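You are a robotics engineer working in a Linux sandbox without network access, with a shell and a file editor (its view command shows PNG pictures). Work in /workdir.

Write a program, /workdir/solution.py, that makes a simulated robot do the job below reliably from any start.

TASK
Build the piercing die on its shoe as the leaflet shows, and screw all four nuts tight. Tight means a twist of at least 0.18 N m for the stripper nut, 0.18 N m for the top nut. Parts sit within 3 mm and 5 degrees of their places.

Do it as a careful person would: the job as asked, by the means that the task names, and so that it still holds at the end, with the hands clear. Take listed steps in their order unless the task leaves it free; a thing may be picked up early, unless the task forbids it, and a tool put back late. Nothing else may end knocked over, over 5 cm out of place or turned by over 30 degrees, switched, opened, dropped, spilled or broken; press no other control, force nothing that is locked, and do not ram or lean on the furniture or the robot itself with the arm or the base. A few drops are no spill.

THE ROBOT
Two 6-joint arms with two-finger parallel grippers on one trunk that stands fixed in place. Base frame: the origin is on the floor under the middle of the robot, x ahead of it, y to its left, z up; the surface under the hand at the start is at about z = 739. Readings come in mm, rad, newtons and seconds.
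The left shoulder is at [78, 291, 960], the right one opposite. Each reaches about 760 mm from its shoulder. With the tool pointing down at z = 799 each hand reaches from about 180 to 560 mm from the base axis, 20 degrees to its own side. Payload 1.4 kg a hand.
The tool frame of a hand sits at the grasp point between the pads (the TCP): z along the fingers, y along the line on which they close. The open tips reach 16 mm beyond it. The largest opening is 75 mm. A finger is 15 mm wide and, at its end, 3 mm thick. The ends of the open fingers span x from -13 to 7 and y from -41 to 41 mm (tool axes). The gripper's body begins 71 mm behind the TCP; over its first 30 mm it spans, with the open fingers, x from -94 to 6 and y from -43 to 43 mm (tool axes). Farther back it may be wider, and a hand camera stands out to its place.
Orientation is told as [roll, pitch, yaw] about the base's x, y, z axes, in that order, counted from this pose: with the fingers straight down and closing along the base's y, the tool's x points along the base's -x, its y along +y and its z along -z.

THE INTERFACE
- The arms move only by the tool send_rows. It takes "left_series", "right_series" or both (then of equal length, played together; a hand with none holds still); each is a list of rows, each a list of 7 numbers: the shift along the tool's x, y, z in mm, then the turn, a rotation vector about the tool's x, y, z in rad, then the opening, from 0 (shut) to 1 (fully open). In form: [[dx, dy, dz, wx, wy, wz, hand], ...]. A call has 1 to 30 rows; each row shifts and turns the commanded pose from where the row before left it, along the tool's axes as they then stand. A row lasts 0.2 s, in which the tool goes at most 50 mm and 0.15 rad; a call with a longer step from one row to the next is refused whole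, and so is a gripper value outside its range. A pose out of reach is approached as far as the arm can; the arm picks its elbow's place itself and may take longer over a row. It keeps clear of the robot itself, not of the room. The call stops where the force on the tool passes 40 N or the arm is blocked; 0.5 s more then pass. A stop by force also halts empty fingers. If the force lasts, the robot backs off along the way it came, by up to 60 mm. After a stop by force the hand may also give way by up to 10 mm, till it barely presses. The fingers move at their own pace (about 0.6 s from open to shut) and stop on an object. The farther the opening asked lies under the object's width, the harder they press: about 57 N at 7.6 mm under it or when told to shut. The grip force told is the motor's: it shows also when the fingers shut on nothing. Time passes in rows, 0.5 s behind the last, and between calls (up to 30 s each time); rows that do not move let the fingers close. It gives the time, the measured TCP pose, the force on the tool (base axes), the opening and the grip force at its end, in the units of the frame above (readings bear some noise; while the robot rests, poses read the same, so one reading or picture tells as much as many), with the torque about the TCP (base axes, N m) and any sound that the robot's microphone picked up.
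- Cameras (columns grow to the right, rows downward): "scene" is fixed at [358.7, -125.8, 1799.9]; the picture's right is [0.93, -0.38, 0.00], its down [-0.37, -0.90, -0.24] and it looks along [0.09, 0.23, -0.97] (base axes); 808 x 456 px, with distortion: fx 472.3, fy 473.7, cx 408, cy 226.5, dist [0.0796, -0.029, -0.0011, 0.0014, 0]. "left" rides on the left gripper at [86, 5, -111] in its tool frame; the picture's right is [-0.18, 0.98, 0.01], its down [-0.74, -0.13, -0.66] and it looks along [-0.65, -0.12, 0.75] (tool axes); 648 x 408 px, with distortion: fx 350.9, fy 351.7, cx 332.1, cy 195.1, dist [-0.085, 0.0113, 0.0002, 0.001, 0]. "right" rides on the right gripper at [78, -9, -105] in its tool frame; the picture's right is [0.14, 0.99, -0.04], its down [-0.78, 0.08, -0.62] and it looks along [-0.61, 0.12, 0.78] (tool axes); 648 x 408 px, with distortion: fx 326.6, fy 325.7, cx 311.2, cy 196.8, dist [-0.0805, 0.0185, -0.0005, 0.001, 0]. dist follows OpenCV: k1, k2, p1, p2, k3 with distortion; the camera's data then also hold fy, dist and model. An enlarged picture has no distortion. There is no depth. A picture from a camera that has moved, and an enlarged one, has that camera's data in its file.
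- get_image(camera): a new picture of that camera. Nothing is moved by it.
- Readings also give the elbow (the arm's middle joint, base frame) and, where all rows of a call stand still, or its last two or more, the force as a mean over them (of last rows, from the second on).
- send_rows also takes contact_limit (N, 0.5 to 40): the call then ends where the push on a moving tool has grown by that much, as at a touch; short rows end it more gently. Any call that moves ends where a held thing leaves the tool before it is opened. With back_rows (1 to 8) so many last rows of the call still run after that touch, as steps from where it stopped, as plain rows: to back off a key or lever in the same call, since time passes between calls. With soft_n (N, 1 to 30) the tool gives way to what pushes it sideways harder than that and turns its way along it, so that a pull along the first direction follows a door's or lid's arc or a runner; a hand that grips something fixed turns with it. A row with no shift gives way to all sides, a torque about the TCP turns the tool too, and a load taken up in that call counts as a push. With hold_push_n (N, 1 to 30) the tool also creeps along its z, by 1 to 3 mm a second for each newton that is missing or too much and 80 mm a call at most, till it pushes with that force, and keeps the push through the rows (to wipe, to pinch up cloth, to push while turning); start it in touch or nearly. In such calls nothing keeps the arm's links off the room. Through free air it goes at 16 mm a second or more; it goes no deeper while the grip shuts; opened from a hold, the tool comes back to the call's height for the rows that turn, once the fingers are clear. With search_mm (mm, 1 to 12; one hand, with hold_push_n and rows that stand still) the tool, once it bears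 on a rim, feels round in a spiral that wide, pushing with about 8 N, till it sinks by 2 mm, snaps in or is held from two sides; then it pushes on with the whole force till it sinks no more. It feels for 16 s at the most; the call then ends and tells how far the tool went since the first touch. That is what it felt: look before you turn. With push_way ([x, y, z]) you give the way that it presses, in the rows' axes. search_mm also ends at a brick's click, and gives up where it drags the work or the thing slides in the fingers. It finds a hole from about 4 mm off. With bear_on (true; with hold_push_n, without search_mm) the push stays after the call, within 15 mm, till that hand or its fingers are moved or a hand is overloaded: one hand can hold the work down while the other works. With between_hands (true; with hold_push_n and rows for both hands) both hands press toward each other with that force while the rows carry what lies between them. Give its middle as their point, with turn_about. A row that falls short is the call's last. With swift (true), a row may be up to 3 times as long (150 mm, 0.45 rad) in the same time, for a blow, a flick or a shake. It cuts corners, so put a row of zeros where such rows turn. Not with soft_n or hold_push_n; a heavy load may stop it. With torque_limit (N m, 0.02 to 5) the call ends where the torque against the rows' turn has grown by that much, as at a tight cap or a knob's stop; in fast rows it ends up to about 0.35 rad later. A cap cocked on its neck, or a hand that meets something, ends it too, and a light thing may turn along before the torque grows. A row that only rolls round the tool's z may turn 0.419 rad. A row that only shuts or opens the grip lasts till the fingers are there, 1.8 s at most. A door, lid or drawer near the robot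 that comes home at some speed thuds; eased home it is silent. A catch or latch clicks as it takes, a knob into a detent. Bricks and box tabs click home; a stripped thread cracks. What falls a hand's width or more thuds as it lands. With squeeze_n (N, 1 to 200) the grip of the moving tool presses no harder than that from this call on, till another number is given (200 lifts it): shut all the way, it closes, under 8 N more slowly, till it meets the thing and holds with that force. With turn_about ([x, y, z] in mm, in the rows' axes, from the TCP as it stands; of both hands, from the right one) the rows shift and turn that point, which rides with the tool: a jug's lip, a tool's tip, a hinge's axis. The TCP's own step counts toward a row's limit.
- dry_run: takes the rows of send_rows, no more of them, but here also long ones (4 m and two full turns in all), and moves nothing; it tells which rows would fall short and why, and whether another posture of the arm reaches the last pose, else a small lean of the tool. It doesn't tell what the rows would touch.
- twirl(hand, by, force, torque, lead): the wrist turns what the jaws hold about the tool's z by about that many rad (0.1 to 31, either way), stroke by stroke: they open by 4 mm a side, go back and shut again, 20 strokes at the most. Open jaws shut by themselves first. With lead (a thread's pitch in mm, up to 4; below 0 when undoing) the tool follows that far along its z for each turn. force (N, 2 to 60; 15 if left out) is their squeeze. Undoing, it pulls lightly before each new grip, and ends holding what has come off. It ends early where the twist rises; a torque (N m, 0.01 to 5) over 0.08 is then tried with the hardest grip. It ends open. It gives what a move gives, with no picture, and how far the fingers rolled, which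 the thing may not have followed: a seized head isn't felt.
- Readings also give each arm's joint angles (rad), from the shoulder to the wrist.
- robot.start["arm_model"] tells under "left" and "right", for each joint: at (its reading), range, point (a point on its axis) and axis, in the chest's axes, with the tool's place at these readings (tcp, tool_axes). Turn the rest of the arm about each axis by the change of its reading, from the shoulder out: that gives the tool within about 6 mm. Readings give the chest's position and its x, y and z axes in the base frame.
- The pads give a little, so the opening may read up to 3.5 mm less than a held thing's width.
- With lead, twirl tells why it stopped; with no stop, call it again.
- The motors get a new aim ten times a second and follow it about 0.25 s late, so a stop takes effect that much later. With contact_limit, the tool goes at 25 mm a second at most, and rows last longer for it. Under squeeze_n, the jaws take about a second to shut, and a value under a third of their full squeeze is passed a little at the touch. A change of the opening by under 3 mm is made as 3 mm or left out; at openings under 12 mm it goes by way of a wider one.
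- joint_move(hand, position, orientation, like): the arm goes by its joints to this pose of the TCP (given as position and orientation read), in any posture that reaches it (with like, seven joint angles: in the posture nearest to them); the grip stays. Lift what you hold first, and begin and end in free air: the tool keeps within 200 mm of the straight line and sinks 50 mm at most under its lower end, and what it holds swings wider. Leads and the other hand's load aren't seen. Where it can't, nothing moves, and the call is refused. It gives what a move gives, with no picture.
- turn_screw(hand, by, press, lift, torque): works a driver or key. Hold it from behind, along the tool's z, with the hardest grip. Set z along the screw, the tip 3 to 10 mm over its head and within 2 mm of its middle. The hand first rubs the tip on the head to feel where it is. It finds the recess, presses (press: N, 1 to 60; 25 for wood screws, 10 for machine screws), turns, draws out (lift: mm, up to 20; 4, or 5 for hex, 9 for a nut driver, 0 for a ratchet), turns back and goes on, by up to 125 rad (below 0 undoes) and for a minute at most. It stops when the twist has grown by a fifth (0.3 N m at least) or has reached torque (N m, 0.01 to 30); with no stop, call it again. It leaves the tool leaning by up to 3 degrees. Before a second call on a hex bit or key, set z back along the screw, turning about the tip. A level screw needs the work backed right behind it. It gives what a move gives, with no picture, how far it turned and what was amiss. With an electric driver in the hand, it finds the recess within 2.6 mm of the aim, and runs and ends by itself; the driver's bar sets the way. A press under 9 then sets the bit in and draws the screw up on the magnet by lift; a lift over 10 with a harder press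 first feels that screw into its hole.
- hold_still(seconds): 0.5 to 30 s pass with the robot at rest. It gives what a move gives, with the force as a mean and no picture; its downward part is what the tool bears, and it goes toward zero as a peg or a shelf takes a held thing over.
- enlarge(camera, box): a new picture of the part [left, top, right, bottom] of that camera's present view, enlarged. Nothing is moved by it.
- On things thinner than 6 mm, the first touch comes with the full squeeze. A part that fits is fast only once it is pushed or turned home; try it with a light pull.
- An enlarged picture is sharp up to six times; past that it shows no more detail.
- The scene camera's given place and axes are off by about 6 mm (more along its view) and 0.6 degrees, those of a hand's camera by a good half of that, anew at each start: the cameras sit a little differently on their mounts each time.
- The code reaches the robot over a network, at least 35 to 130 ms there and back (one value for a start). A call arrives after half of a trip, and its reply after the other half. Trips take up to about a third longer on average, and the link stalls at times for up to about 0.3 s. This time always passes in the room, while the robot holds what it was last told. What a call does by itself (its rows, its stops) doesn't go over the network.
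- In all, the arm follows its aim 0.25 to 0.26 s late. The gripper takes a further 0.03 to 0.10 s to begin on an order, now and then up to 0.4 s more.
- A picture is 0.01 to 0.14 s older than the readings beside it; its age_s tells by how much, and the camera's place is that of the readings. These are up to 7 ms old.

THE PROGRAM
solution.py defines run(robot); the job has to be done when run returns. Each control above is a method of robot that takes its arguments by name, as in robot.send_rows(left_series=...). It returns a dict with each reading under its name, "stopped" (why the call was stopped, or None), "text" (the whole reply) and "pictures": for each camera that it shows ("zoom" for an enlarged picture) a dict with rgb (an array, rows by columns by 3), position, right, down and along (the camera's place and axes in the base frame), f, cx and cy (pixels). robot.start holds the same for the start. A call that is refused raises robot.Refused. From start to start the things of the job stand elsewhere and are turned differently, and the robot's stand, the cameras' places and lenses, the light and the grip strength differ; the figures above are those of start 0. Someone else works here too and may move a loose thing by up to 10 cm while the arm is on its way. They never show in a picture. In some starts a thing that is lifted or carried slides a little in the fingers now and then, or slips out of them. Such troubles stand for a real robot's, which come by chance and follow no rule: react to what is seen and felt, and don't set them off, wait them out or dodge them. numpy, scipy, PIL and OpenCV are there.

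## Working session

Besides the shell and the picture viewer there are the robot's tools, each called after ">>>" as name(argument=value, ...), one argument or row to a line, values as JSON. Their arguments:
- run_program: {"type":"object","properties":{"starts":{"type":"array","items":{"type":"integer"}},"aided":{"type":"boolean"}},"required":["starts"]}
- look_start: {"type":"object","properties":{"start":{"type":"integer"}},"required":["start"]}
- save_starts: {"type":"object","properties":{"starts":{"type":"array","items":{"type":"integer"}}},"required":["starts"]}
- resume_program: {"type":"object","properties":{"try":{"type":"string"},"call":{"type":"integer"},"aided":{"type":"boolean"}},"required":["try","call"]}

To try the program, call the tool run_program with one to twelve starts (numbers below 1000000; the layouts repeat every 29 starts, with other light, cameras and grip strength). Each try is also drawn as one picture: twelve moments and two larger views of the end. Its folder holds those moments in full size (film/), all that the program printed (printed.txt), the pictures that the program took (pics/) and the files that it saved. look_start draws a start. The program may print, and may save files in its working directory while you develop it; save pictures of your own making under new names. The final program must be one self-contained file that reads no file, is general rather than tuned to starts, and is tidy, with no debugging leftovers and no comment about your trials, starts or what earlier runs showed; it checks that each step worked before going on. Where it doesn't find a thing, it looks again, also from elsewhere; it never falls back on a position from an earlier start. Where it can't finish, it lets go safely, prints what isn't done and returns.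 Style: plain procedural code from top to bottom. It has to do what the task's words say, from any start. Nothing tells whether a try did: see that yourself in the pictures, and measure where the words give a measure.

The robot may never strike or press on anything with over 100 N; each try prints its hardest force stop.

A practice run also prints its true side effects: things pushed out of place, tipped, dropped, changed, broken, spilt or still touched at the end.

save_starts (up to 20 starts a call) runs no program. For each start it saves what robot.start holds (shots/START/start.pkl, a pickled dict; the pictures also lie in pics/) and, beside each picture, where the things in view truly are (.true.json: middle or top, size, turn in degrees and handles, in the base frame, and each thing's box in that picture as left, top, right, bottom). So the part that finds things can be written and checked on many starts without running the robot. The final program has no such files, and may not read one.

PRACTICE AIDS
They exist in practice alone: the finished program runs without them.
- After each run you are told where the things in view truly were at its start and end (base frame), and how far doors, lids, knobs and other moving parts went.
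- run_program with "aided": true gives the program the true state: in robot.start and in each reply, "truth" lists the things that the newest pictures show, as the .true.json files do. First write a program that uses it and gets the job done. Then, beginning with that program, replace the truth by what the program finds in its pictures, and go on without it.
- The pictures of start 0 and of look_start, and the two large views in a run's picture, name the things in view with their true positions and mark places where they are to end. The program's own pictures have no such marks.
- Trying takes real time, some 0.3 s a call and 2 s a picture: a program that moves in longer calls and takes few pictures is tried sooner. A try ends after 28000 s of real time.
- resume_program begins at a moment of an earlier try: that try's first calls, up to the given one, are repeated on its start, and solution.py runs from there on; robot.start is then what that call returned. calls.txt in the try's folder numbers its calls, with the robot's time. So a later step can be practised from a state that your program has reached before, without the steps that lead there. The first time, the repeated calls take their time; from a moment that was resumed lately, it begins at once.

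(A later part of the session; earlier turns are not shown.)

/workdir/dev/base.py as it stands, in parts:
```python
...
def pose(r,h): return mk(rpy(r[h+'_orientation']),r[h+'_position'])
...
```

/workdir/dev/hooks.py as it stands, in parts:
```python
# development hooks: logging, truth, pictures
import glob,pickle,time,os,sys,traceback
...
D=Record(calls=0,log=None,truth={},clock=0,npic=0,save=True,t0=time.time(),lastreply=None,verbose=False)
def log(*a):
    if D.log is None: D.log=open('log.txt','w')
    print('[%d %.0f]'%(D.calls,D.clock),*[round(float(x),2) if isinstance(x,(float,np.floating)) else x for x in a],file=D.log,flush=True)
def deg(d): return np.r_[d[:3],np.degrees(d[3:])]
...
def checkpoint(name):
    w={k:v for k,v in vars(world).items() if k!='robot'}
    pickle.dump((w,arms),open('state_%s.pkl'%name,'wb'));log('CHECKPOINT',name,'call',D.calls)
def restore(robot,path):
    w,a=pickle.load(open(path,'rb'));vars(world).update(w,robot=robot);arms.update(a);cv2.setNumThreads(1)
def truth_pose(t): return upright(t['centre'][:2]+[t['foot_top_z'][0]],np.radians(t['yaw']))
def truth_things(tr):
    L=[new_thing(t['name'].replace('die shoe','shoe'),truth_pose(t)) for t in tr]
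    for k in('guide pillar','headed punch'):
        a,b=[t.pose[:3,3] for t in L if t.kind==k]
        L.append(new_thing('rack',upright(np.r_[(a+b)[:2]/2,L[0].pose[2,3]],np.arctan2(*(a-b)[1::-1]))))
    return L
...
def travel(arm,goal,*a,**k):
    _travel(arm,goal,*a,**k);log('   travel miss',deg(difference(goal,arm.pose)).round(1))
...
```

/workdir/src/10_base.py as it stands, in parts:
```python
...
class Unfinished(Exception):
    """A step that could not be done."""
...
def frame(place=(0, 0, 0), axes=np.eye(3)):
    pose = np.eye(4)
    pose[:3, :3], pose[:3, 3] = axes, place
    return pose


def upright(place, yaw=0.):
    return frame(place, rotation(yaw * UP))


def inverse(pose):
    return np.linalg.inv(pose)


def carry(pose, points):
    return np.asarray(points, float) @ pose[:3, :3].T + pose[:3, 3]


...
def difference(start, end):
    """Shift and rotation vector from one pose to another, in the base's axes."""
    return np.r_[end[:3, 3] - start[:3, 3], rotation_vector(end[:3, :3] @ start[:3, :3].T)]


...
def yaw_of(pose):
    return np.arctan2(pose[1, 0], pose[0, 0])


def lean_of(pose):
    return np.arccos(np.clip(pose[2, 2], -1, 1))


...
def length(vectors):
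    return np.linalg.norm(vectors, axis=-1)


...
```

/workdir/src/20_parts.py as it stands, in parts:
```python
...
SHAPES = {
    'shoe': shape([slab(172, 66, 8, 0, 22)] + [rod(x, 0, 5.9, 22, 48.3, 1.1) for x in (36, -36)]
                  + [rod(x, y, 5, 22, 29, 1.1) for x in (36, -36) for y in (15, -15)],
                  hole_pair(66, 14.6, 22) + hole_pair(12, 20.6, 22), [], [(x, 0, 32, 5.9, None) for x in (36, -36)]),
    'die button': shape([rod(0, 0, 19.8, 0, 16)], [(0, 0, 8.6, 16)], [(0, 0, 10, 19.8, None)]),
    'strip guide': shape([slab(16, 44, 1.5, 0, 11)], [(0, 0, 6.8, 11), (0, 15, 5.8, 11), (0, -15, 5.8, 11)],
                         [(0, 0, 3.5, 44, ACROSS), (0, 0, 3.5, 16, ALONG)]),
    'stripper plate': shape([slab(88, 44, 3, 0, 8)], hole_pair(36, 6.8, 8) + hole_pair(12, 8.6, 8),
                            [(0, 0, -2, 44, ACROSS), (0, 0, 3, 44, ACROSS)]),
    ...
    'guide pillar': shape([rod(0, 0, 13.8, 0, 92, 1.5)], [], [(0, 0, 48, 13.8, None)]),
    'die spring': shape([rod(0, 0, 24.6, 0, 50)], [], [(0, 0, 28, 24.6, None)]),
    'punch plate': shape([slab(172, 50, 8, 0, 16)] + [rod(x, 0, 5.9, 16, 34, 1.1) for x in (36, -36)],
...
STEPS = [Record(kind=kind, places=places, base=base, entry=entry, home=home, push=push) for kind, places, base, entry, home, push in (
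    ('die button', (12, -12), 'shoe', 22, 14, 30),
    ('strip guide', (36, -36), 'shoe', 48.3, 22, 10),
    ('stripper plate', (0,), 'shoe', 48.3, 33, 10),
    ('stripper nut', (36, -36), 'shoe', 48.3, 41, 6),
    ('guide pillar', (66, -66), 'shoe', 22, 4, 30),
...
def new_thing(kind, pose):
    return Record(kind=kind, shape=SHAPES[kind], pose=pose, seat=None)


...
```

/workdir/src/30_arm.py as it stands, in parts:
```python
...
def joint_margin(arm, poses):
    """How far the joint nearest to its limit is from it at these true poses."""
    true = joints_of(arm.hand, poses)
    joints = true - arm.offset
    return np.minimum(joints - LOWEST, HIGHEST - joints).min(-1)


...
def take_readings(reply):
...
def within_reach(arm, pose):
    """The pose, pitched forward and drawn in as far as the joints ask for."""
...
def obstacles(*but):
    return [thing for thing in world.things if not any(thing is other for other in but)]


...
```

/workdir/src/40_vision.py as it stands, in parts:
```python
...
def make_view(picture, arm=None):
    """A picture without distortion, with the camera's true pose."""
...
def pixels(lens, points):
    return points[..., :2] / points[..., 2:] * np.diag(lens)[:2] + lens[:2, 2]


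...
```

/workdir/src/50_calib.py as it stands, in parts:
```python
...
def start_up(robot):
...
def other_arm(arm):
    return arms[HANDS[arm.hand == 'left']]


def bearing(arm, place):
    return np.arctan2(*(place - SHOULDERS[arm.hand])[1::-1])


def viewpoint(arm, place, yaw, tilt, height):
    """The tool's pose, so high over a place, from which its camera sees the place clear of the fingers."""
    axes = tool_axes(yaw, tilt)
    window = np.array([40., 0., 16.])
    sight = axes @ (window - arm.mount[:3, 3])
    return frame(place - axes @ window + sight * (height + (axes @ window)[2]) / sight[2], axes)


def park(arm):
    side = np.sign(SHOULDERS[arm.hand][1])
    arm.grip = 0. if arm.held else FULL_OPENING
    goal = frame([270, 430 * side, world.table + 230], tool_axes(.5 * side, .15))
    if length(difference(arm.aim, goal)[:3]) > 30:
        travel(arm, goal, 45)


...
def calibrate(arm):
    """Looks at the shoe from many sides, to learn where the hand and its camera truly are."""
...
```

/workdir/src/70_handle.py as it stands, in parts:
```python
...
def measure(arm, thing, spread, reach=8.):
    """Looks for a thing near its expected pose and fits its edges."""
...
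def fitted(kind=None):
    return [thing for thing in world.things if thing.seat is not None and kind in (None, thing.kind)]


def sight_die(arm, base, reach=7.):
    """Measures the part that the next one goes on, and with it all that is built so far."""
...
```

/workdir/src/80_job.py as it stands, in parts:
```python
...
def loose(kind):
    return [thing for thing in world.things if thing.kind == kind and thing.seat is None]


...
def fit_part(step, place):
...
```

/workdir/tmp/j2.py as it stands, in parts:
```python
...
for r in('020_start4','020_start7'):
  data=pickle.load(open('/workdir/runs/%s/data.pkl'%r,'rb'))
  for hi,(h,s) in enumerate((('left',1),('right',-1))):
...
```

View /workdir/tmp/a.png

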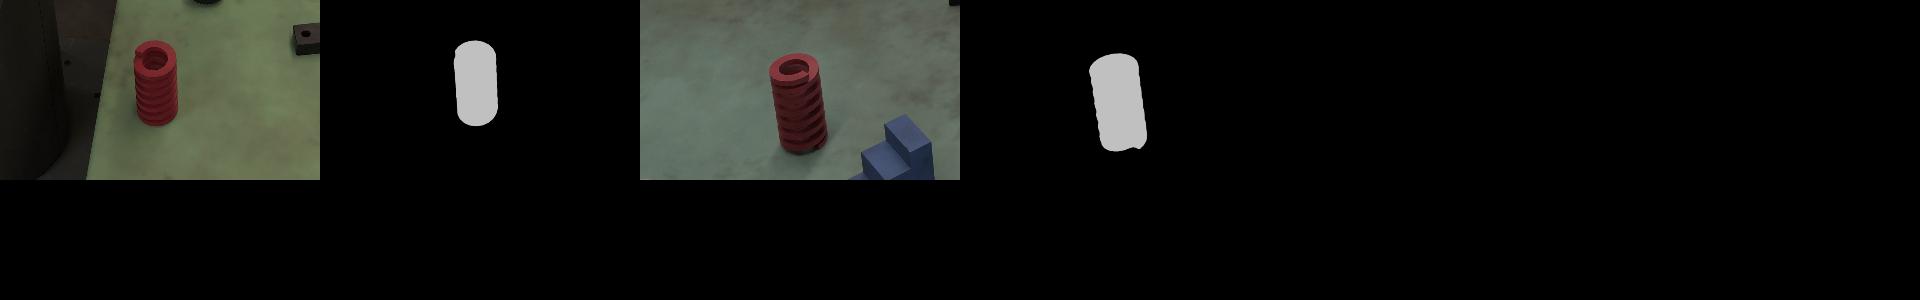

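```bash
cd /workdir && sed -i "s/shape(\[rod(0, 0, 24.6, 0, 50)\]/shape([rod(0, 0, 24.6, 1, 50)]/" src/20_parts.py && cat > src/55_survey.py <<'E'

# ---------------------------------------------------------- finding things

def view_over(arm, place, turn=0., height=165.):
    """Moves to where the hand's camera looks down on a place as steeply as it can."""
    for tilt in np.arange(0, .65, .1):
        goal = viewpoint(arm, place, .5 * bearing(arm, place) + turn, tilt, height)
        if joint_margin(arm, goal) > 0:
            break
    park(other_arm(arm))
    arm.grip = FULL_OPENING
    travel(arm, within_reach(arm, goal), 45)


def whole_view(arm):
    return make_view(world.robot.get_image(camera=arm.hand)['pictures'][arm.hand], arm)


def sweep_bench(arm):
    """Views of the arm's half of the bench."""
    side = np.sign(SHOULDERS[arm.hand][1])
    views = []
    for x, y in ((290, 80), (440, 80), (600, 80), (600, 360), (440, 360), (290, 360)):
        view_over(arm, np.array([x, y * side, world.table]))
        views.append(whole_view(arm))
    return views
E
cat > tmp/exp.py <<'E'
START=int(os.getcwd().split('start')[-1]) if 'start' in os.getcwd() else -1
class Timeout(Exception): pass
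def tru(kind): return [(t['centre'],t['foot_top_z'],t.get('tilt'),t['yaw']) for t in D.truth if t['name']==kind]
def verify(arm,thing,ref):
    sight_die(arm,ref)
    f=measure(arm,thing,[3,3,5,.02,.02,.02],8)
    log('RESULT',thing.kind,(inverse(ref.pose)@f.pose)[:3,3]/world.scale,np.degrees(lean_of(inverse(ref.pose)@f.pose)),[t for t in tru(thing.kind) if length(t[0][:2]-f.pose[:2,3])<30],tru('die shoe'),'wall',round(time.time()-D.t0))
def resume(robot,path):
    restore(robot,'/workdir/runs/'+path);take_readings(robot.start)
    for t in world.things: t.shape=SHAPES[t.kind]
ALL=[]
def note():
    for t in D.truth:
        if t['name'].replace('die shoe','shoe') in SHAPES and not any(u['name']==t['name'] and length(np.subtract(u['centre'],t['centre']))<8 for u in ALL): ALL.append(t)
_whole_view=whole_view
def whole_view(arm):
    v=_whole_view(arm);note();return v
def prelude(robot):
    start_up(robot);D.truth=robot.start['truth'];note()
    ts=[t for t in ALL if t['name']=='die shoe'][0]
    world.shoe=new_thing('shoe',truth_pose(ts));world.shoe.seat=frame();world.things=[world.shoe]
    for a in arms.values(): park(a)
    pic=robot.get_image(camera='scene')['pictures']['scene'];note();v=make_view(pic)
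    P=pixels(v.lens,carry(inverse(v.pose),[(x,y,760) for x in(200,660) for y in(-250,300)]))
    box=np.clip(np.r_[P.min(0),P.max(0)],0,[808,456]*2).astype(int).tolist()
    scene=[v,make_view(robot.enlarge(camera='scene',box=box)['pictures']['zoom'])]
    for a in arms.values(): park(other_arm(a));calibrate(a)
    views=sweep_bench(arms['right'])+sweep_bench(arms['left'])
    G=world.shoe.pose@inverse(truth_pose(ts));world.G=G
    ALL.sort(key=lambda t:t['name']!='die shoe');L=truth_things(ALL)[1:]
    for t in L: t.pose=G@t.pose
    world.things+=L
    sp=loose('stripper plate')[0];world.things.append(new_thing('stand',upright(np.r_[sp.pose[:2,3],world.table],yaw_of(sp.pose))))
    world.bench=cv2.convexHull(np.array([t.pose[:2,3] for t in world.things],np.float32))
    log('CAL',len(ALL),world.scale,max(ts['size'])/172,deg(difference(truth_pose(ts),world.shoe.pose)),len(world.sightings),[np.degrees(a.offset) for a in arms.values()])
    pickle.dump(dict(scene=scene,views=views,truth=ALL),open('survey.pkl','wb'));checkpoint('cal')
def refind_truth(thing):
    log('MISSING',thing.kind,thing.pose[:3,3],tru(thing.kind.replace('shoe','die shoe')))
    for a in arms.values():
        if a.held: raise Unfinished('die moved')
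    arm=min(arms.values(),key=lambda a:length(a.pose[:3,3]-thing.pose[:3,3]));view_over(arm,np.r_[thing.pose[:2,3],world.table]);whole_view(arm)
    c=[t for t in D.truth if t['name']==thing.kind and all(length((world.G@truth_pose(t)-u.pose)[:2,3])>10 for u in obstacles(thing) if u.kind==thing.kind)]
    log('  candidates',c)
    if not c: raise Unfinished('lost')
    t=min(c,key=lambda t:length(t['centre'][:2]-thing.pose[:2,3]))
    if (t.get('tilt') or 0)>10: raise Unfinished('lying')
    thing.pose=world.G@truth_pose(t);thing.seat=None
def steps(which,limit):
    for i,n in which:
        st=STEPS[i];base=fitted(st.base)[0]
        for x in sorted(st.places,key=lambda x:-carry(base.pose,[x,0,0])[0])[len(fitted(st.kind)):n]:
            for att in range(4):
                if time.time()-D.t0>limit: return
                try:
                    arm,thing=fit_part(st,x);verify(arm,thing,base);checkpoint('%d_%d'%(i,len(fitted(st.kind))));break
                except Missing as m: refind_truth(m.args[0])
            else: return
_pick=pick
def pick(g):
    log('GRASP',g.thing.kind,g.arm.hand,g.cost,round(np.degrees(np.arccos(-(g.thing.pose@g.frame)[2,2]))),g.width);_pick(g)
    log('PICKED',g.arm.opening,g.arm.force,g.arm.torque,deg(difference(inverse(g.frame),g.arm.hold)).round(1),tru(g.thing.kind))
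_peck=peck
def peck(*a):
    if time.time()-D.t0>D.hard: raise Timeout()
    _peck(*a)
D.hard=1e9
E
cat > solution.py <<'E'
SRC='/workdir/src'
exec(open('/workdir/dev/hooks.py').read());exec(open('/workdir/tmp/exp.py').read())
@guarded
def run(robot):
    D.hard=1500
    prelude(robot)
    late=[(4,2),(5,2),(6,1),(7,2),(8,1),(9,2)]
    if START in (1,9): which=[(0,2),(1,2),(2,1),(3,2)]
    elif START in (3,17,5): which=[(1,2),(2,1),(3,2)]
    else: which=late
    steps(which,1300)
E
free -m | head -2
```

```text
               total        used        free      shared  buff/cache   available
Mem:            3984         293        3739          13         151        3691
```

>>> run_program(
  starts=[0,1,2,3,5,8,9,12,17,19],
  aided=true,
)

```text
start 0: the program ran to its end; ended at 537 s after 516 calls; force stops 0; side effects: ds punch is still touched; picture: runs/030_start0/film.png
truly, at the start (base frame, mm): die shoe middle [528.0, 78.0, 763.0], turned -95.0 degrees; stripper plate middle [517.0, -80.0, 760.0], turned 4.0 degrees; punch plate middle [630.0, 145.0, 756.0], turned 122.0 degrees; backing plate middle [510.0, 333.0, 749.0], turned 68.0 degrees; die button middle [425.0, -243.0, 747.0], turned 170.0 degrees; strip guide middle [426.0, 40.0, 745.0], turned -30.0 degrees; guide pillar middle [651.0, 398.0, 793.0], turned 52.0 degrees; die spring middle [494.0, 433.0, 764.0], turned 163.0 degrees; headed punch middle [648.0, -103.0, 777.0], turned -88.0 degrees; die button middle [584.0, 9.0, 747.0], turned 97.0 degrees; strip guide middle [456.0, 235.0, 745.0], turned -69.0 degrees; guide pillar middle [664.0, 346.0, 793.0], turned 75.0 degrees; die spring middle [392.0, 134.0, 764.0], turned 178.0 degrees; headed punch middle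 [674.0, -146.0, 777.0], turned 170.0 degrees; stripper nut middle [344.0, 106.0, 746.0], turned -18.0 degrees; top nut middle [362.0, -50.0, 746.0], turned 112.0 degrees
truly, at the end (base frame, mm): die shoe middle [529.0, 78.0, 763.0], turned -95.0 degrees; stripper plate middle [517.0, -80.0, 760.0], turned 4.0 degrees; punch plate middle [530.0, 79.0, 828.0], turned 85.0 degrees; backing plate middle [510.0, 333.0, 749.0], turned 68.0 degrees; die button middle [425.0, -243.0, 747.0], turned 170.0 degrees; strip guide middle [426.0, 40.0, 745.0], turned -30.0 degrees; guide pillar middle [535.0, 144.0, 789.0], turned -39.0 degrees; die spring middle [523.0, 13.0, 786.0], turned 106.0 degrees; headed punch middle [531.0, 91.0, 804.0], turned -74.0 degrees; die button middle [584.0, 9.0, 747.0], turned 97.0 degrees; strip guide middle [456.0, 235.0, 745.0], turned -69.0 degrees; guide pillar middle [523.0, 13.0, 789.0], turned 6.0 degrees; die spring middle [535.0, 144.0, 786.0], turned -175.0 degrees; headed punch middle [510.0, 63.0, 833.0], turned 108.0 degrees; stripper nut middle [344.0, 106.0, 746.0], turned -18.0 degrees; top nut middle [362.0, -50.0, 746.0], turned 112.0 degrees
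EXC <run_path>.Unfinished: the headed punch does not go onto its place

start 1: the program ran to its end; ended at 737 s after 675 calls; force stops 0; side effects: ds button is still touched; picture: runs/030_start1/film.png
truly, at the start (base frame, mm): die shoe middle [478.0, 29.0, 772.0], turned -98.0 degrees; stripper plate middle [359.0, 146.0, 767.0], turned 123.0 degrees; punch plate middle [610.0, 1.0, 765.0], turned -74.0 degrees; backing plate middle [418.0, -158.0, 758.0], turned -121.0 degrees; die button middle [349.0, 251.0, 756.0], turned 77.0 degrees; strip guide middle [688.0, -301.0, 753.0], turned -91.0 degrees; guide pillar middle [470.0, 257.0, 803.0], turned 179.0 degrees; die spring middle [686.0, 268.0, 773.0], turned 18.0 degrees; headed punch middle [550.0, -126.0, 786.0], turned 175.0 degrees; die button middle [532.0, -271.0, 756.0], turned -31.0 degrees; strip guide middle [348.0, -11.0, 753.0], turned -64.0 degrees; guide pillar middle [458.0, 203.0, 803.0], turned -19.0 degrees; die spring middle [400.0, -292.0, 773.0], turned -80.0 degrees; headed punch middle [551.0, -177.0, 786.0], turned 142.0 degrees; stripper nut middle [279.0, 129.0, 755.0], turned -143.0 degrees; top nut middle [489.0, -244.0, 755.0], turned 142.0 degrees
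truly, at the end (base frame, mm): die shoe middle [479.0, 30.0, 772.0], turned -98.0 degrees; stripper plate middle [359.0, 146.0, 767.0], turned 123.0 degrees; punch plate middle [610.0, 1.0, 765.0], turned -74.0 degrees; die button middle [481.0, 42.0, 771.0], turned -138.0 degrees; strip guide middle [688.0, -301.0, 753.0], turned -91.0 degrees; guide pillar middle [470.0, 257.0, 803.0], turned 179.0 degrees; die spring middle [686.0, 268.0, 773.0], turned 18.0 degrees; headed punch middle [550.0, -126.0, 786.0], turned 175.0 degrees; die button middle [476.0, 15.0, 778.0], turned 31.0 degrees; strip guide middle [348.0, -11.0, 753.0], turned -64.0 degrees; guide pillar middle [458.0, 203.0, 803.0], turned -19.0 degrees; die spring middle [400.0, -292.0, 773.0], turned -80.0 degrees; headed punch middle [551.0, -177.0, 786.0], turned 142.0 degrees; stripper nut middle [279.0, 129.0, 755.0], turned -143.0 degrees; top nut middle [489.0, -244.0, 755.0], turned 142.0 degrees; stripper nut middle [314.0, -63.0, 755.0], turned -137.0 degrees
EXC <run_path>.Unfinished: the die button does not go onto its place

start 2: the program ran to its end; ended at 527 s after 494 calls; force stops 0; side effects: ds top is still touched; ds punch is still touched; picture: runs/030_start2/film.png
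truly, at the start (base frame, mm): die shoe middle [484.0, -43.0, 765.0], turned -85.0 degrees; stripper plate middle [516.0, 104.0, 759.0], turned -65.0 degrees; punch plate middle [644.0, -89.0, 757.0], turned -72.0 degrees; backing plate middle [340.0, -462.0, 750.0], turned -102.0 degrees; die button middle [543.0, -256.0, 748.0], turned 100.0 degrees; strip guide middle [413.0, 167.0, 745.0], turned 28.0 degrees; guide pillar middle [628.0, 111.0, 797.0], turned 141.0 degrees; die spring middle [555.0, -112.0, 766.0], turned -20.0 degrees; headed punch middle [475.0, -323.0, 779.0], turned 3.0 degrees; die button middle [347.0, 163.0, 748.0], turned 55.0 degrees; strip guide middle [386.0, -127.0, 745.0], turned 115.0 degrees; guide pillar middle [628.0, 54.0, 797.0], turned 132.0 degrees; die spring middle [497.0, -198.0, 766.0], turned -63.0 degrees; headed punch middle [478.0, -376.0, 779.0], turned -53.0 degrees; stripper nut middle [348.0, 56.0, 747.0], turned -143.0 degrees; top nut middle [331.0, -288.0, 747.0], turned 66.0 degrees
truly, at the end (base frame, mm): die shoe middle [485.0, -43.0, 765.0], turned -85.0 degrees; stripper plate middle [516.0, 104.0, 759.0], turned -65.0 degrees; punch plate middle [487.0, -43.0, 834.0], turned -85.0 degrees; backing plate middle [340.0, -462.0, 750.0], turned -102.0 degrees; die button middle [543.0, -256.0, 748.0], turned 100.0 degrees; strip guide middle [413.0, 167.0, 745.0], turned 28.0 degrees; guide pillar middle [491.0, -113.0, 792.0], turned 114.0 degrees; die spring middle [480.0, 27.0, 789.0], turned -5.0 degrees; headed punch middle [488.0, -56.0, 808.0], turned 46.0 degrees; die button middle [347.0, 163.0, 748.0], turned 55.0 degrees; strip guide middle [337.0, -190.0, 745.0], turned 112.0 degrees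; guide pillar middle [480.0, 27.0, 792.0], turned 69.0 degrees; die spring middle [491.0, -113.0, 789.0], turned 7.0 degrees; headed punch middle [485.0, -31.0, 812.0], turned -8.0 degrees; stripper nut middle [348.0, 56.0, 747.0], turned -143.0 degrees; top nut middle [331.0, -288.0, 747.0], turned 66.0 degrees
EXC <run_path>.Timeout

start 3: the program ran to its end; ended at 421 s after 295 calls; force stops 0; side effects: the hand isn't clear of ds low nut; picture: runs/030_start3/film.png
truly, at the start (base frame, mm): die shoe middle [490.0, 39.0, 767.0], turned 86.0 degrees; stripper plate middle [344.0, -201.0, 763.0], turned -71.0 degrees; punch plate middle [594.0, 9.0, 760.0], turned -105.0 degrees; backing plate middle [482.0, 255.0, 752.0], turned -85.0 degrees; die button middle [638.0, -67.0, 750.0], turned -170.0 degrees; strip guide middle [360.0, 68.0, 748.0], turned -47.0 degrees; guide pillar middle [628.0, 239.0, 798.0], turned -27.0 degrees; die spring middle [692.0, 315.0, 768.0], turned -149.0 degrees; headed punch middle [606.0, -170.0, 781.0], turned 49.0 degrees; die button middle [370.0, 287.0, 750.0], turned 123.0 degrees; strip guide middle [331.0, 343.0, 748.0], turned 77.0 degrees; guide pillar middle [628.0, 183.0, 798.0], turned 141.0 degrees; die spring middle [401.0, -90.0, 768.0], turned 1.0 degrees; headed punch middle [617.0, -221.0, 781.0], turned 43.0 degrees; stripper nut middle [374.0, 180.0, 749.0], turned -159.0 degrees; top nut middle [334.0, -279.0, 749.0], turned 76.0 degrees
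truly, at the end (base frame, mm): die shoe middle [490.0, 39.0, 767.0], turned 86.0 degrees; stripper plate middle [489.0, 40.0, 780.0], turned -94.0 degrees; punch plate middle [594.0, 9.0, 760.0], turned -105.0 degrees; backing plate middle [482.0, 255.0, 752.0], turned -85.0 degrees; die button middle [638.0, -67.0, 750.0], turned -170.0 degrees; strip guide middle [492.0, 76.0, 771.0], turned 86.0 degrees; guide pillar middle [628.0, 239.0, 798.0], turned -27.0 degrees; die spring middle [692.0, 315.0, 768.0], turned -149.0 degrees; headed punch middle [606.0, -170.0, 781.0], turned 49.0 degrees; die button middle [370.0, 287.0, 750.0], turned 123.0 degrees; strip guide middle [487.0, 2.0, 771.0], turned -93.0 degrees; guide pillar middle [628.0, 183.0, 798.0], turned 141.0 degrees; die spring middle [401.0, -90.0, 768.0], turned 1.0 degrees; headed punch middle [617.0, -221.0, 781.0], turned 43.0 degrees; stripper nut middle [492.0, 77.0, 792.0], turned -175.0 degrees; top nut middle [334.0, -279.0, 749.0], turned 76.0 degrees
EXC <run_path>.Unfinished: no stripper nut can be reached

start 5: the program ran to its end; ended at 432 s after 329 calls; force stops 0; side effects: the hand isn't clear of ds low nut; picture: runs/030_start5/film.png
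truly, at the start (base frame, mm): die shoe middle [493.0, 116.0, 772.0], turned -74.0 degrees; stripper plate middle [514.0, -111.0, 770.0], turned 33.0 degrees; punch plate middle [610.0, 92.0, 765.0], turned -87.0 degrees; backing plate middle [443.0, 278.0, 758.0], turned 73.0 degrees; die button middle [389.0, 304.0, 756.0], turned -36.0 degrees; strip guide middle [398.0, -13.0, 754.0], turned 159.0 degrees; guide pillar middle [619.0, 302.0, 800.0], turned -98.0 degrees; die spring middle [580.0, 386.0, 772.0], turned 61.0 degrees; headed punch middle [609.0, -63.0, 784.0], turned -124.0 degrees; die button middle [407.0, 169.0, 756.0], turned -105.0 degrees; strip guide middle [317.0, -25.0, 754.0], turned -121.0 degrees; guide pillar middle [593.0, 258.0, 800.0], turned 81.0 degrees; die spring middle [503.0, -34.0, 772.0], turned 161.0 degrees; headed punch middle [619.0, -109.0, 784.0], turned -80.0 degrees; stripper nut middle [379.0, -95.0, 755.0], turned -10.0 degrees; top nut middle [431.0, 468.0, 755.0], turned -54.0 degrees
truly, at the end (base frame, mm): die shoe middle [493.0, 116.0, 772.0], turned -74.0 degrees; stripper plate middle [494.0, 116.0, 784.0], turned -74.0 degrees; punch plate middle [610.0, 92.0, 765.0], turned -87.0 degrees; backing plate middle [443.0, 278.0, 758.0], turned 73.0 degrees; die button middle [389.0, 304.0, 756.0], turned -36.0 degrees; strip guide middle [484.0, 149.0, 775.0], turned 106.0 degrees; guide pillar middle [619.0, 302.0, 800.0], turned -98.0 degrees; die spring middle [580.0, 386.0, 772.0], turned 61.0 degrees; headed punch middle [609.0, -63.0, 784.0], turned -124.0 degrees; die button middle [407.0, 169.0, 756.0], turned -105.0 degrees; strip guide middle [503.0, 84.0, 775.0], turned -74.0 degrees; guide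 pillar middle [593.0, 258.0, 800.0], turned 81.0 degrees; die spring middle [503.0, -34.0, 772.0], turned 161.0 degrees; headed punch middle [619.0, -109.0, 784.0], turned -80.0 degrees; stripper nut middle [379.0, -95.0, 755.0], turned -10.0 degrees; top nut middle [431.0, 468.0, 755.0], turned -54.0 degrees

start 8: the program ran to its end; ended at 124 s after 109 calls; force stops 0; side effects: none; picture: runs/030_start8/film.png
truly, at the start (base frame, mm): die shoe middle [471.0, 46.0, 772.0], turned -95.0 degrees; stripper plate middle [405.0, -132.0, 768.0], turned -152.0 degrees; punch plate middle [613.0, 174.0, 765.0], turned -108.0 degrees; backing plate middle [462.0, 226.0, 758.0], turned -96.0 degrees; die button middle [381.0, 102.0, 756.0], turned -77.0 degrees; strip guide middle [325.0, 161.0, 754.0], turned -147.0 degrees; guide pillar middle [592.0, 368.0, 801.0], turned -112.0 degrees; die spring middle [340.0, 104.0, 773.0], turned -59.0 degrees; headed punch middle [523.0, -135.0, 785.0], turned -86.0 degrees; die button middle [321.0, -141.0, 756.0], turned 124.0 degrees; strip guide middle [382.0, 197.0, 754.0], turned -110.0 degrees; guide pillar middle [616.0, 321.0, 801.0], turned 174.0 degrees; die spring middle [587.0, 9.0, 773.0], turned 117.0 degrees; headed punch middle [547.0, -178.0, 785.0], turned -14.0 degrees; stripper nut middle [352.0, 420.0, 755.0], turned -89.0 degrees; top nut middle [375.0, 318.0, 755.0], turned -99.0 degrees
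truly, at the end (base frame, mm): die shoe middle [471.0, 46.0, 772.0], turned -95.0 degrees; stripper plate middle [405.0, -132.0, 768.0], turned -152.0 degrees; punch plate middle [613.0, 174.0, 765.0], turned -108.0 degrees; backing plate middle [462.0, 226.0, 758.0], turned -96.0 degrees; die button middle [381.0, 102.0, 756.0], turned -77.0 degrees; strip guide middle [325.0, 161.0, 754.0], turned -147.0 degrees; guide pillar middle [592.0, 368.0, 801.0], turned -112.0 degrees; die spring middle [340.0, 104.0, 773.0], turned -59.0 degrees; headed punch middle [523.0, -135.0, 785.0], turned -86.0 degrees; die button middle [321.0, -141.0, 756.0], turned 124.0 degrees; strip guide middle [382.0, 197.0, 754.0], turned -110.0 degrees; guide pillar middle [616.0, 321.0, 801.0], turned 174.0 degrees; die spring middle [587.0, 9.0, 773.0], turned 117.0 degrees; headed punch middle [547.0, -178.0, 785.0], turned -14.0 degrees; top nut middle [375.0, 318.0, 755.0], turned -99.0 degrees; stripper nut middle [357.0, -250.0, 755.0], turned 22.0 degrees

start 9: the program ran to its end; ended at 267 s after 245 calls; force stops 0; side effects: ds stripper is still touched; picture: runs/030_start9/film.png
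truly, at the start (base frame, mm): die shoe middle [403.0, 14.0, 760.0], turned 3.0 degrees; stripper plate middle [344.0, -199.0, 755.0], turned -40.0 degrees; punch plate middle [583.0, 55.0, 753.0], turned 69.0 degrees; backing plate middle [456.0, 234.0, 745.0], turned -121.0 degrees; die button middle [715.0, 276.0, 743.0], turned -171.0 degrees; strip guide middle [275.0, 137.0, 740.0], turned 22.0 degrees; guide pillar middle [542.0, 270.0, 792.0], turned 157.0 degrees; die spring middle [447.0, 81.0, 761.0], turned 61.0 degrees; headed punch middle [518.0, -219.0, 775.0], turned 102.0 degrees; die button middle [418.0, -323.0, 743.0], turned 35.0 degrees; strip guide middle [386.0, 93.0, 740.0], turned 58.0 degrees; guide pillar middle [543.0, 211.0, 792.0], turned 167.0 degrees; die spring middle [597.0, -238.0, 761.0], turned 55.0 degrees; headed punch middle [531.0, -272.0, 775.0], turned 58.0 degrees; stripper nut middle [497.0, -127.0, 742.0], turned -170.0 degrees; top nut middle [279.0, 231.0, 742.0], turned 158.0 degrees
truly, at the end (base frame, mm): die shoe middle [403.0, 14.0, 760.0], turned 3.0 degrees; stripper plate middle [405.0, 13.0, 808.0], turned 3.0 degrees; punch plate middle [583.0, 55.0, 753.0], turned 69.0 degrees; backing plate middle [456.0, 234.0, 745.0], turned -121.0 degrees; die button middle [390.0, 13.0, 758.0], turned -155.0 degrees; strip guide middle [442.0, 16.0, 764.0], turned 3.0 degrees; guide pillar middle [542.0, 270.0, 792.0], turned 157.0 degrees; die spring middle [447.0, 81.0, 761.0], turned 61.0 degrees; headed punch middle [518.0, -219.0, 775.0], turned 102.0 degrees; die button middle [416.0, 15.0, 758.0], turned -118.0 degrees; strip guide middle [365.0, 12.0, 764.0], turned -177.0 degrees; guide pillar middle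 [543.0, 211.0, 792.0], turned 167.0 degrees; die spring middle [597.0, -238.0, 761.0], turned 55.0 degrees; headed punch middle [531.0, -272.0, 775.0], turned 58.0 degrees; stripper nut middle [497.0, -127.0, 742.0], turned -170.0 degrees; top nut middle [279.0, 231.0, 742.0], turned 158.0 degrees
EXC <run_path>.Unfinished: die moved

start 12: the program ran to its end; ended at 52 s after 42 calls; force stops 0; side effects: none; picture: runs/030_start12/film.png
truly, at the start (base frame, mm): die shoe middle [416.0, -55.0, 767.0], turned -80.0 degrees; stripper plate middle [594.0, -194.0, 760.0], turned -8.0 degrees; punch plate middle [662.0, -65.0, 759.0], turned -82.0 degrees; backing plate middle [580.0, -3.0, 751.0], turned 103.0 degrees; die button middle [401.0, 242.0, 749.0], turned 157.0 degrees; strip guide middle [399.0, 83.0, 747.0], turned 64.0 degrees; guide pillar middle [649.0, 188.0, 799.0], turned 138.0 degrees; die spring middle [420.0, 327.0, 768.0], turned 176.0 degrees; headed punch middle [639.0, -280.0, 781.0], turned -15.0 degrees; die button middle [476.0, 232.0, 749.0], turned -115.0 degrees; strip guide middle [441.0, -185.0, 747.0], turned 70.0 degrees; guide pillar middle [666.0, 133.0, 799.0], turned 145.0 degrees; die spring middle [554.0, -316.0, 768.0], turned -132.0 degrees; headed punch middle [650.0, -333.0, 781.0], turned -115.0 degrees; stripper nut middle [457.0, -231.0, 748.0], turned 144.0 degrees; top nut middle [645.0, 61.0, 748.0], turned 138.0 degrees
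truly, at the end (base frame, mm): die shoe middle [416.0, -55.0, 767.0], turned -80.0 degrees; stripper plate middle [594.0, -194.0, 760.0], turned -8.0 degrees; punch plate middle [662.0, -65.0, 759.0], turned -82.0 degrees; backing plate middle [580.0, -3.0, 751.0], turned 103.0 degrees; die button middle [401.0, 242.0, 749.0], turned 157.0 degrees; strip guide middle [399.0, 83.0, 747.0], turned 64.0 degrees; guide pillar middle [649.0, 188.0, 799.0], turned 138.0 degrees; die spring middle [420.0, 327.0, 768.0], turned 176.0 degrees; headed punch middle [639.0, -280.0, 781.0], turned -15.0 degrees; die button middle [476.0, 232.0, 749.0], turned -115.0 degrees; strip guide middle [441.0, -185.0, 747.0], turned 70.0 degrees; guide pillar middle [666.0, 133.0, 799.0], turned 145.0 degrees; die spring middle [554.0, -316.0, 768.0], turned -132.0 degrees; headed punch middle [650.0, -333.0, 781.0], turned -115.0 degrees; stripper nut middle [457.0, -231.0, 748.0], turned 144.0 degrees; top nut middle [645.0, 61.0, 748.0], turned 138.0 degrees
EXC <run_path>.Unfinished: the right arm is held up on its way

start 17: the program ran to its end; ended at 272 s after 231 calls; force stops 0; side effects: none; picture: runs/030_start17/film.png
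truly, at the start (base frame, mm): die shoe middle [566.0, -8.0, 757.0], turned 86.0 degrees; stripper plate middle [419.0, -225.0, 754.0], turned -7.0 degrees; punch plate middle [649.0, -75.0, 750.0], turned -96.0 degrees; backing plate middle [575.0, 169.0, 743.0], turned -63.0 degrees; die button middle [345.0, 112.0, 741.0], turned -92.0 degrees; strip guide middle [428.0, 204.0, 739.0], turned -156.0 degrees; guide pillar middle [676.0, 218.0, 788.0], turned 57.0 degrees; die spring middle [517.0, 230.0, 758.0], turned 76.0 degrees; headed punch middle [616.0, -234.0, 771.0], turned -144.0 degrees; die button middle [533.0, -137.0, 741.0], turned -97.0 degrees; strip guide middle [514.0, -260.0, 739.0], turned 178.0 degrees; guide pillar middle [666.0, 165.0, 788.0], turned 70.0 degrees; die spring middle [336.0, -147.0, 758.0], turned -145.0 degrees; headed punch middle [612.0, -284.0, 771.0], turned -66.0 degrees; stripper nut middle [470.0, 344.0, 740.0], turned 89.0 degrees; top nut middle [401.0, 132.0, 740.0], turned 130.0 degrees
truly, at the end (base frame, mm): die shoe middle [566.0, -8.0, 757.0], turned 86.0 degrees; stripper plate middle [566.0, -8.0, 770.0], turned 86.0 degrees; punch plate middle [649.0, -75.0, 750.0], turned -96.0 degrees; backing plate middle [575.0, 169.0, 743.0], turned -63.0 degrees; die button middle [345.0, 112.0, 741.0], turned -92.0 degrees; strip guide middle [569.0, 28.0, 761.0], turned -94.0 degrees; guide pillar middle [676.0, 218.0, 788.0], turned 57.0 degrees; die spring middle [517.0, 230.0, 758.0], turned 76.0 degrees; headed punch middle [616.0, -234.0, 771.0], turned -144.0 degrees; die button middle [533.0, -137.0, 741.0], turned -97.0 degrees; strip guide middle [563.0, -45.0, 761.0], turned 86.0 degrees; guide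 pillar middle [666.0, 165.0, 788.0], turned 70.0 degrees; die spring middle [336.0, -147.0, 758.0], turned -145.0 degrees; headed punch middle [612.0, -284.0, 771.0], turned -66.0 degrees; stripper nut middle [471.0, 306.0, 740.0], turned 95.0 degrees; top nut middle [401.0, 132.0, 740.0], turned 130.0 degrees
EXC <run_path>.Unfinished: lying

start 19: the program ran to its end; ended at 26 s after 21 calls; force stops 0; side effects: none; picture: runs/030_start19/film.png
truly, at the start (base frame, mm): die shoe middle [283.0, 177.0, 761.0], turned -28.0 degrees; stripper plate middle [411.0, 302.0, 757.0], turned -80.0 degrees; punch plate middle [472.0, 158.0, 754.0], turned -148.0 degrees; backing plate middle [319.0, -274.0, 748.0], turned 29.0 degrees; die button middle [350.0, 308.0, 746.0], turned -84.0 degrees; strip guide middle [364.0, -159.0, 743.0], turned 178.0 degrees; guide pillar middle [477.0, 365.0, 789.0], turned -69.0 degrees; die spring middle [222.0, 355.0, 762.0], turned -125.0 degrees; headed punch middle [481.0, -12.0, 774.0], turned -99.0 degrees; die button middle [470.0, 50.0, 746.0], turned -94.0 degrees; strip guide middle [568.0, 278.0, 743.0], turned -87.0 degrees; guide pillar middle [494.0, 317.0, 789.0], turned -167.0 degrees; die spring middle [433.0, -277.0, 762.0], turned -176.0 degrees; headed punch middle [491.0, -58.0, 774.0], turned 149.0 degrees; stripper nut middle [485.0, -225.0, 745.0], turned -44.0 degrees; top nut middle [202.0, 313.0, 745.0], turned 122.0 degrees
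truly, at the end (base frame, mm): die shoe middle [283.0, 177.0, 761.0], turned -28.0 degrees; stripper plate middle [411.0, 302.0, 757.0], turned -80.0 degrees; punch plate middle [472.0, 158.0, 754.0], turned -148.0 degrees; backing plate middle [319.0, -274.0, 748.0], turned 29.0 degrees; die button middle [350.0, 308.0, 746.0], turned -84.0 degrees; strip guide middle [364.0, -159.0, 743.0], turned 178.0 degrees; guide pillar middle [477.0, 365.0, 789.0], turned -69.0 degrees; die spring middle [222.0, 355.0, 762.0], turned -125.0 degrees; headed punch middle [481.0, -12.0, 774.0], turned -99.0 degrees; die button middle [470.0, 50.0, 746.0], turned -94.0 degrees; strip guide middle [568.0, 278.0, 743.0], turned -87.0 degrees; guide pillar middle [494.0, 317.0, 789.0], turned -167.0 degrees; die spring middle [433.0, -277.0, 762.0], turned -176.0 degrees; headed punch middle [491.0, -58.0, 774.0], turned 149.0 degrees; stripper nut middle [485.0, -225.0, 745.0], turned -44.0 degrees; top nut middle [202.0, 313.0, 745.0], turned 122.0 degrees
EXC <run_path>.Unfinished: the left arm is held up on its way
```

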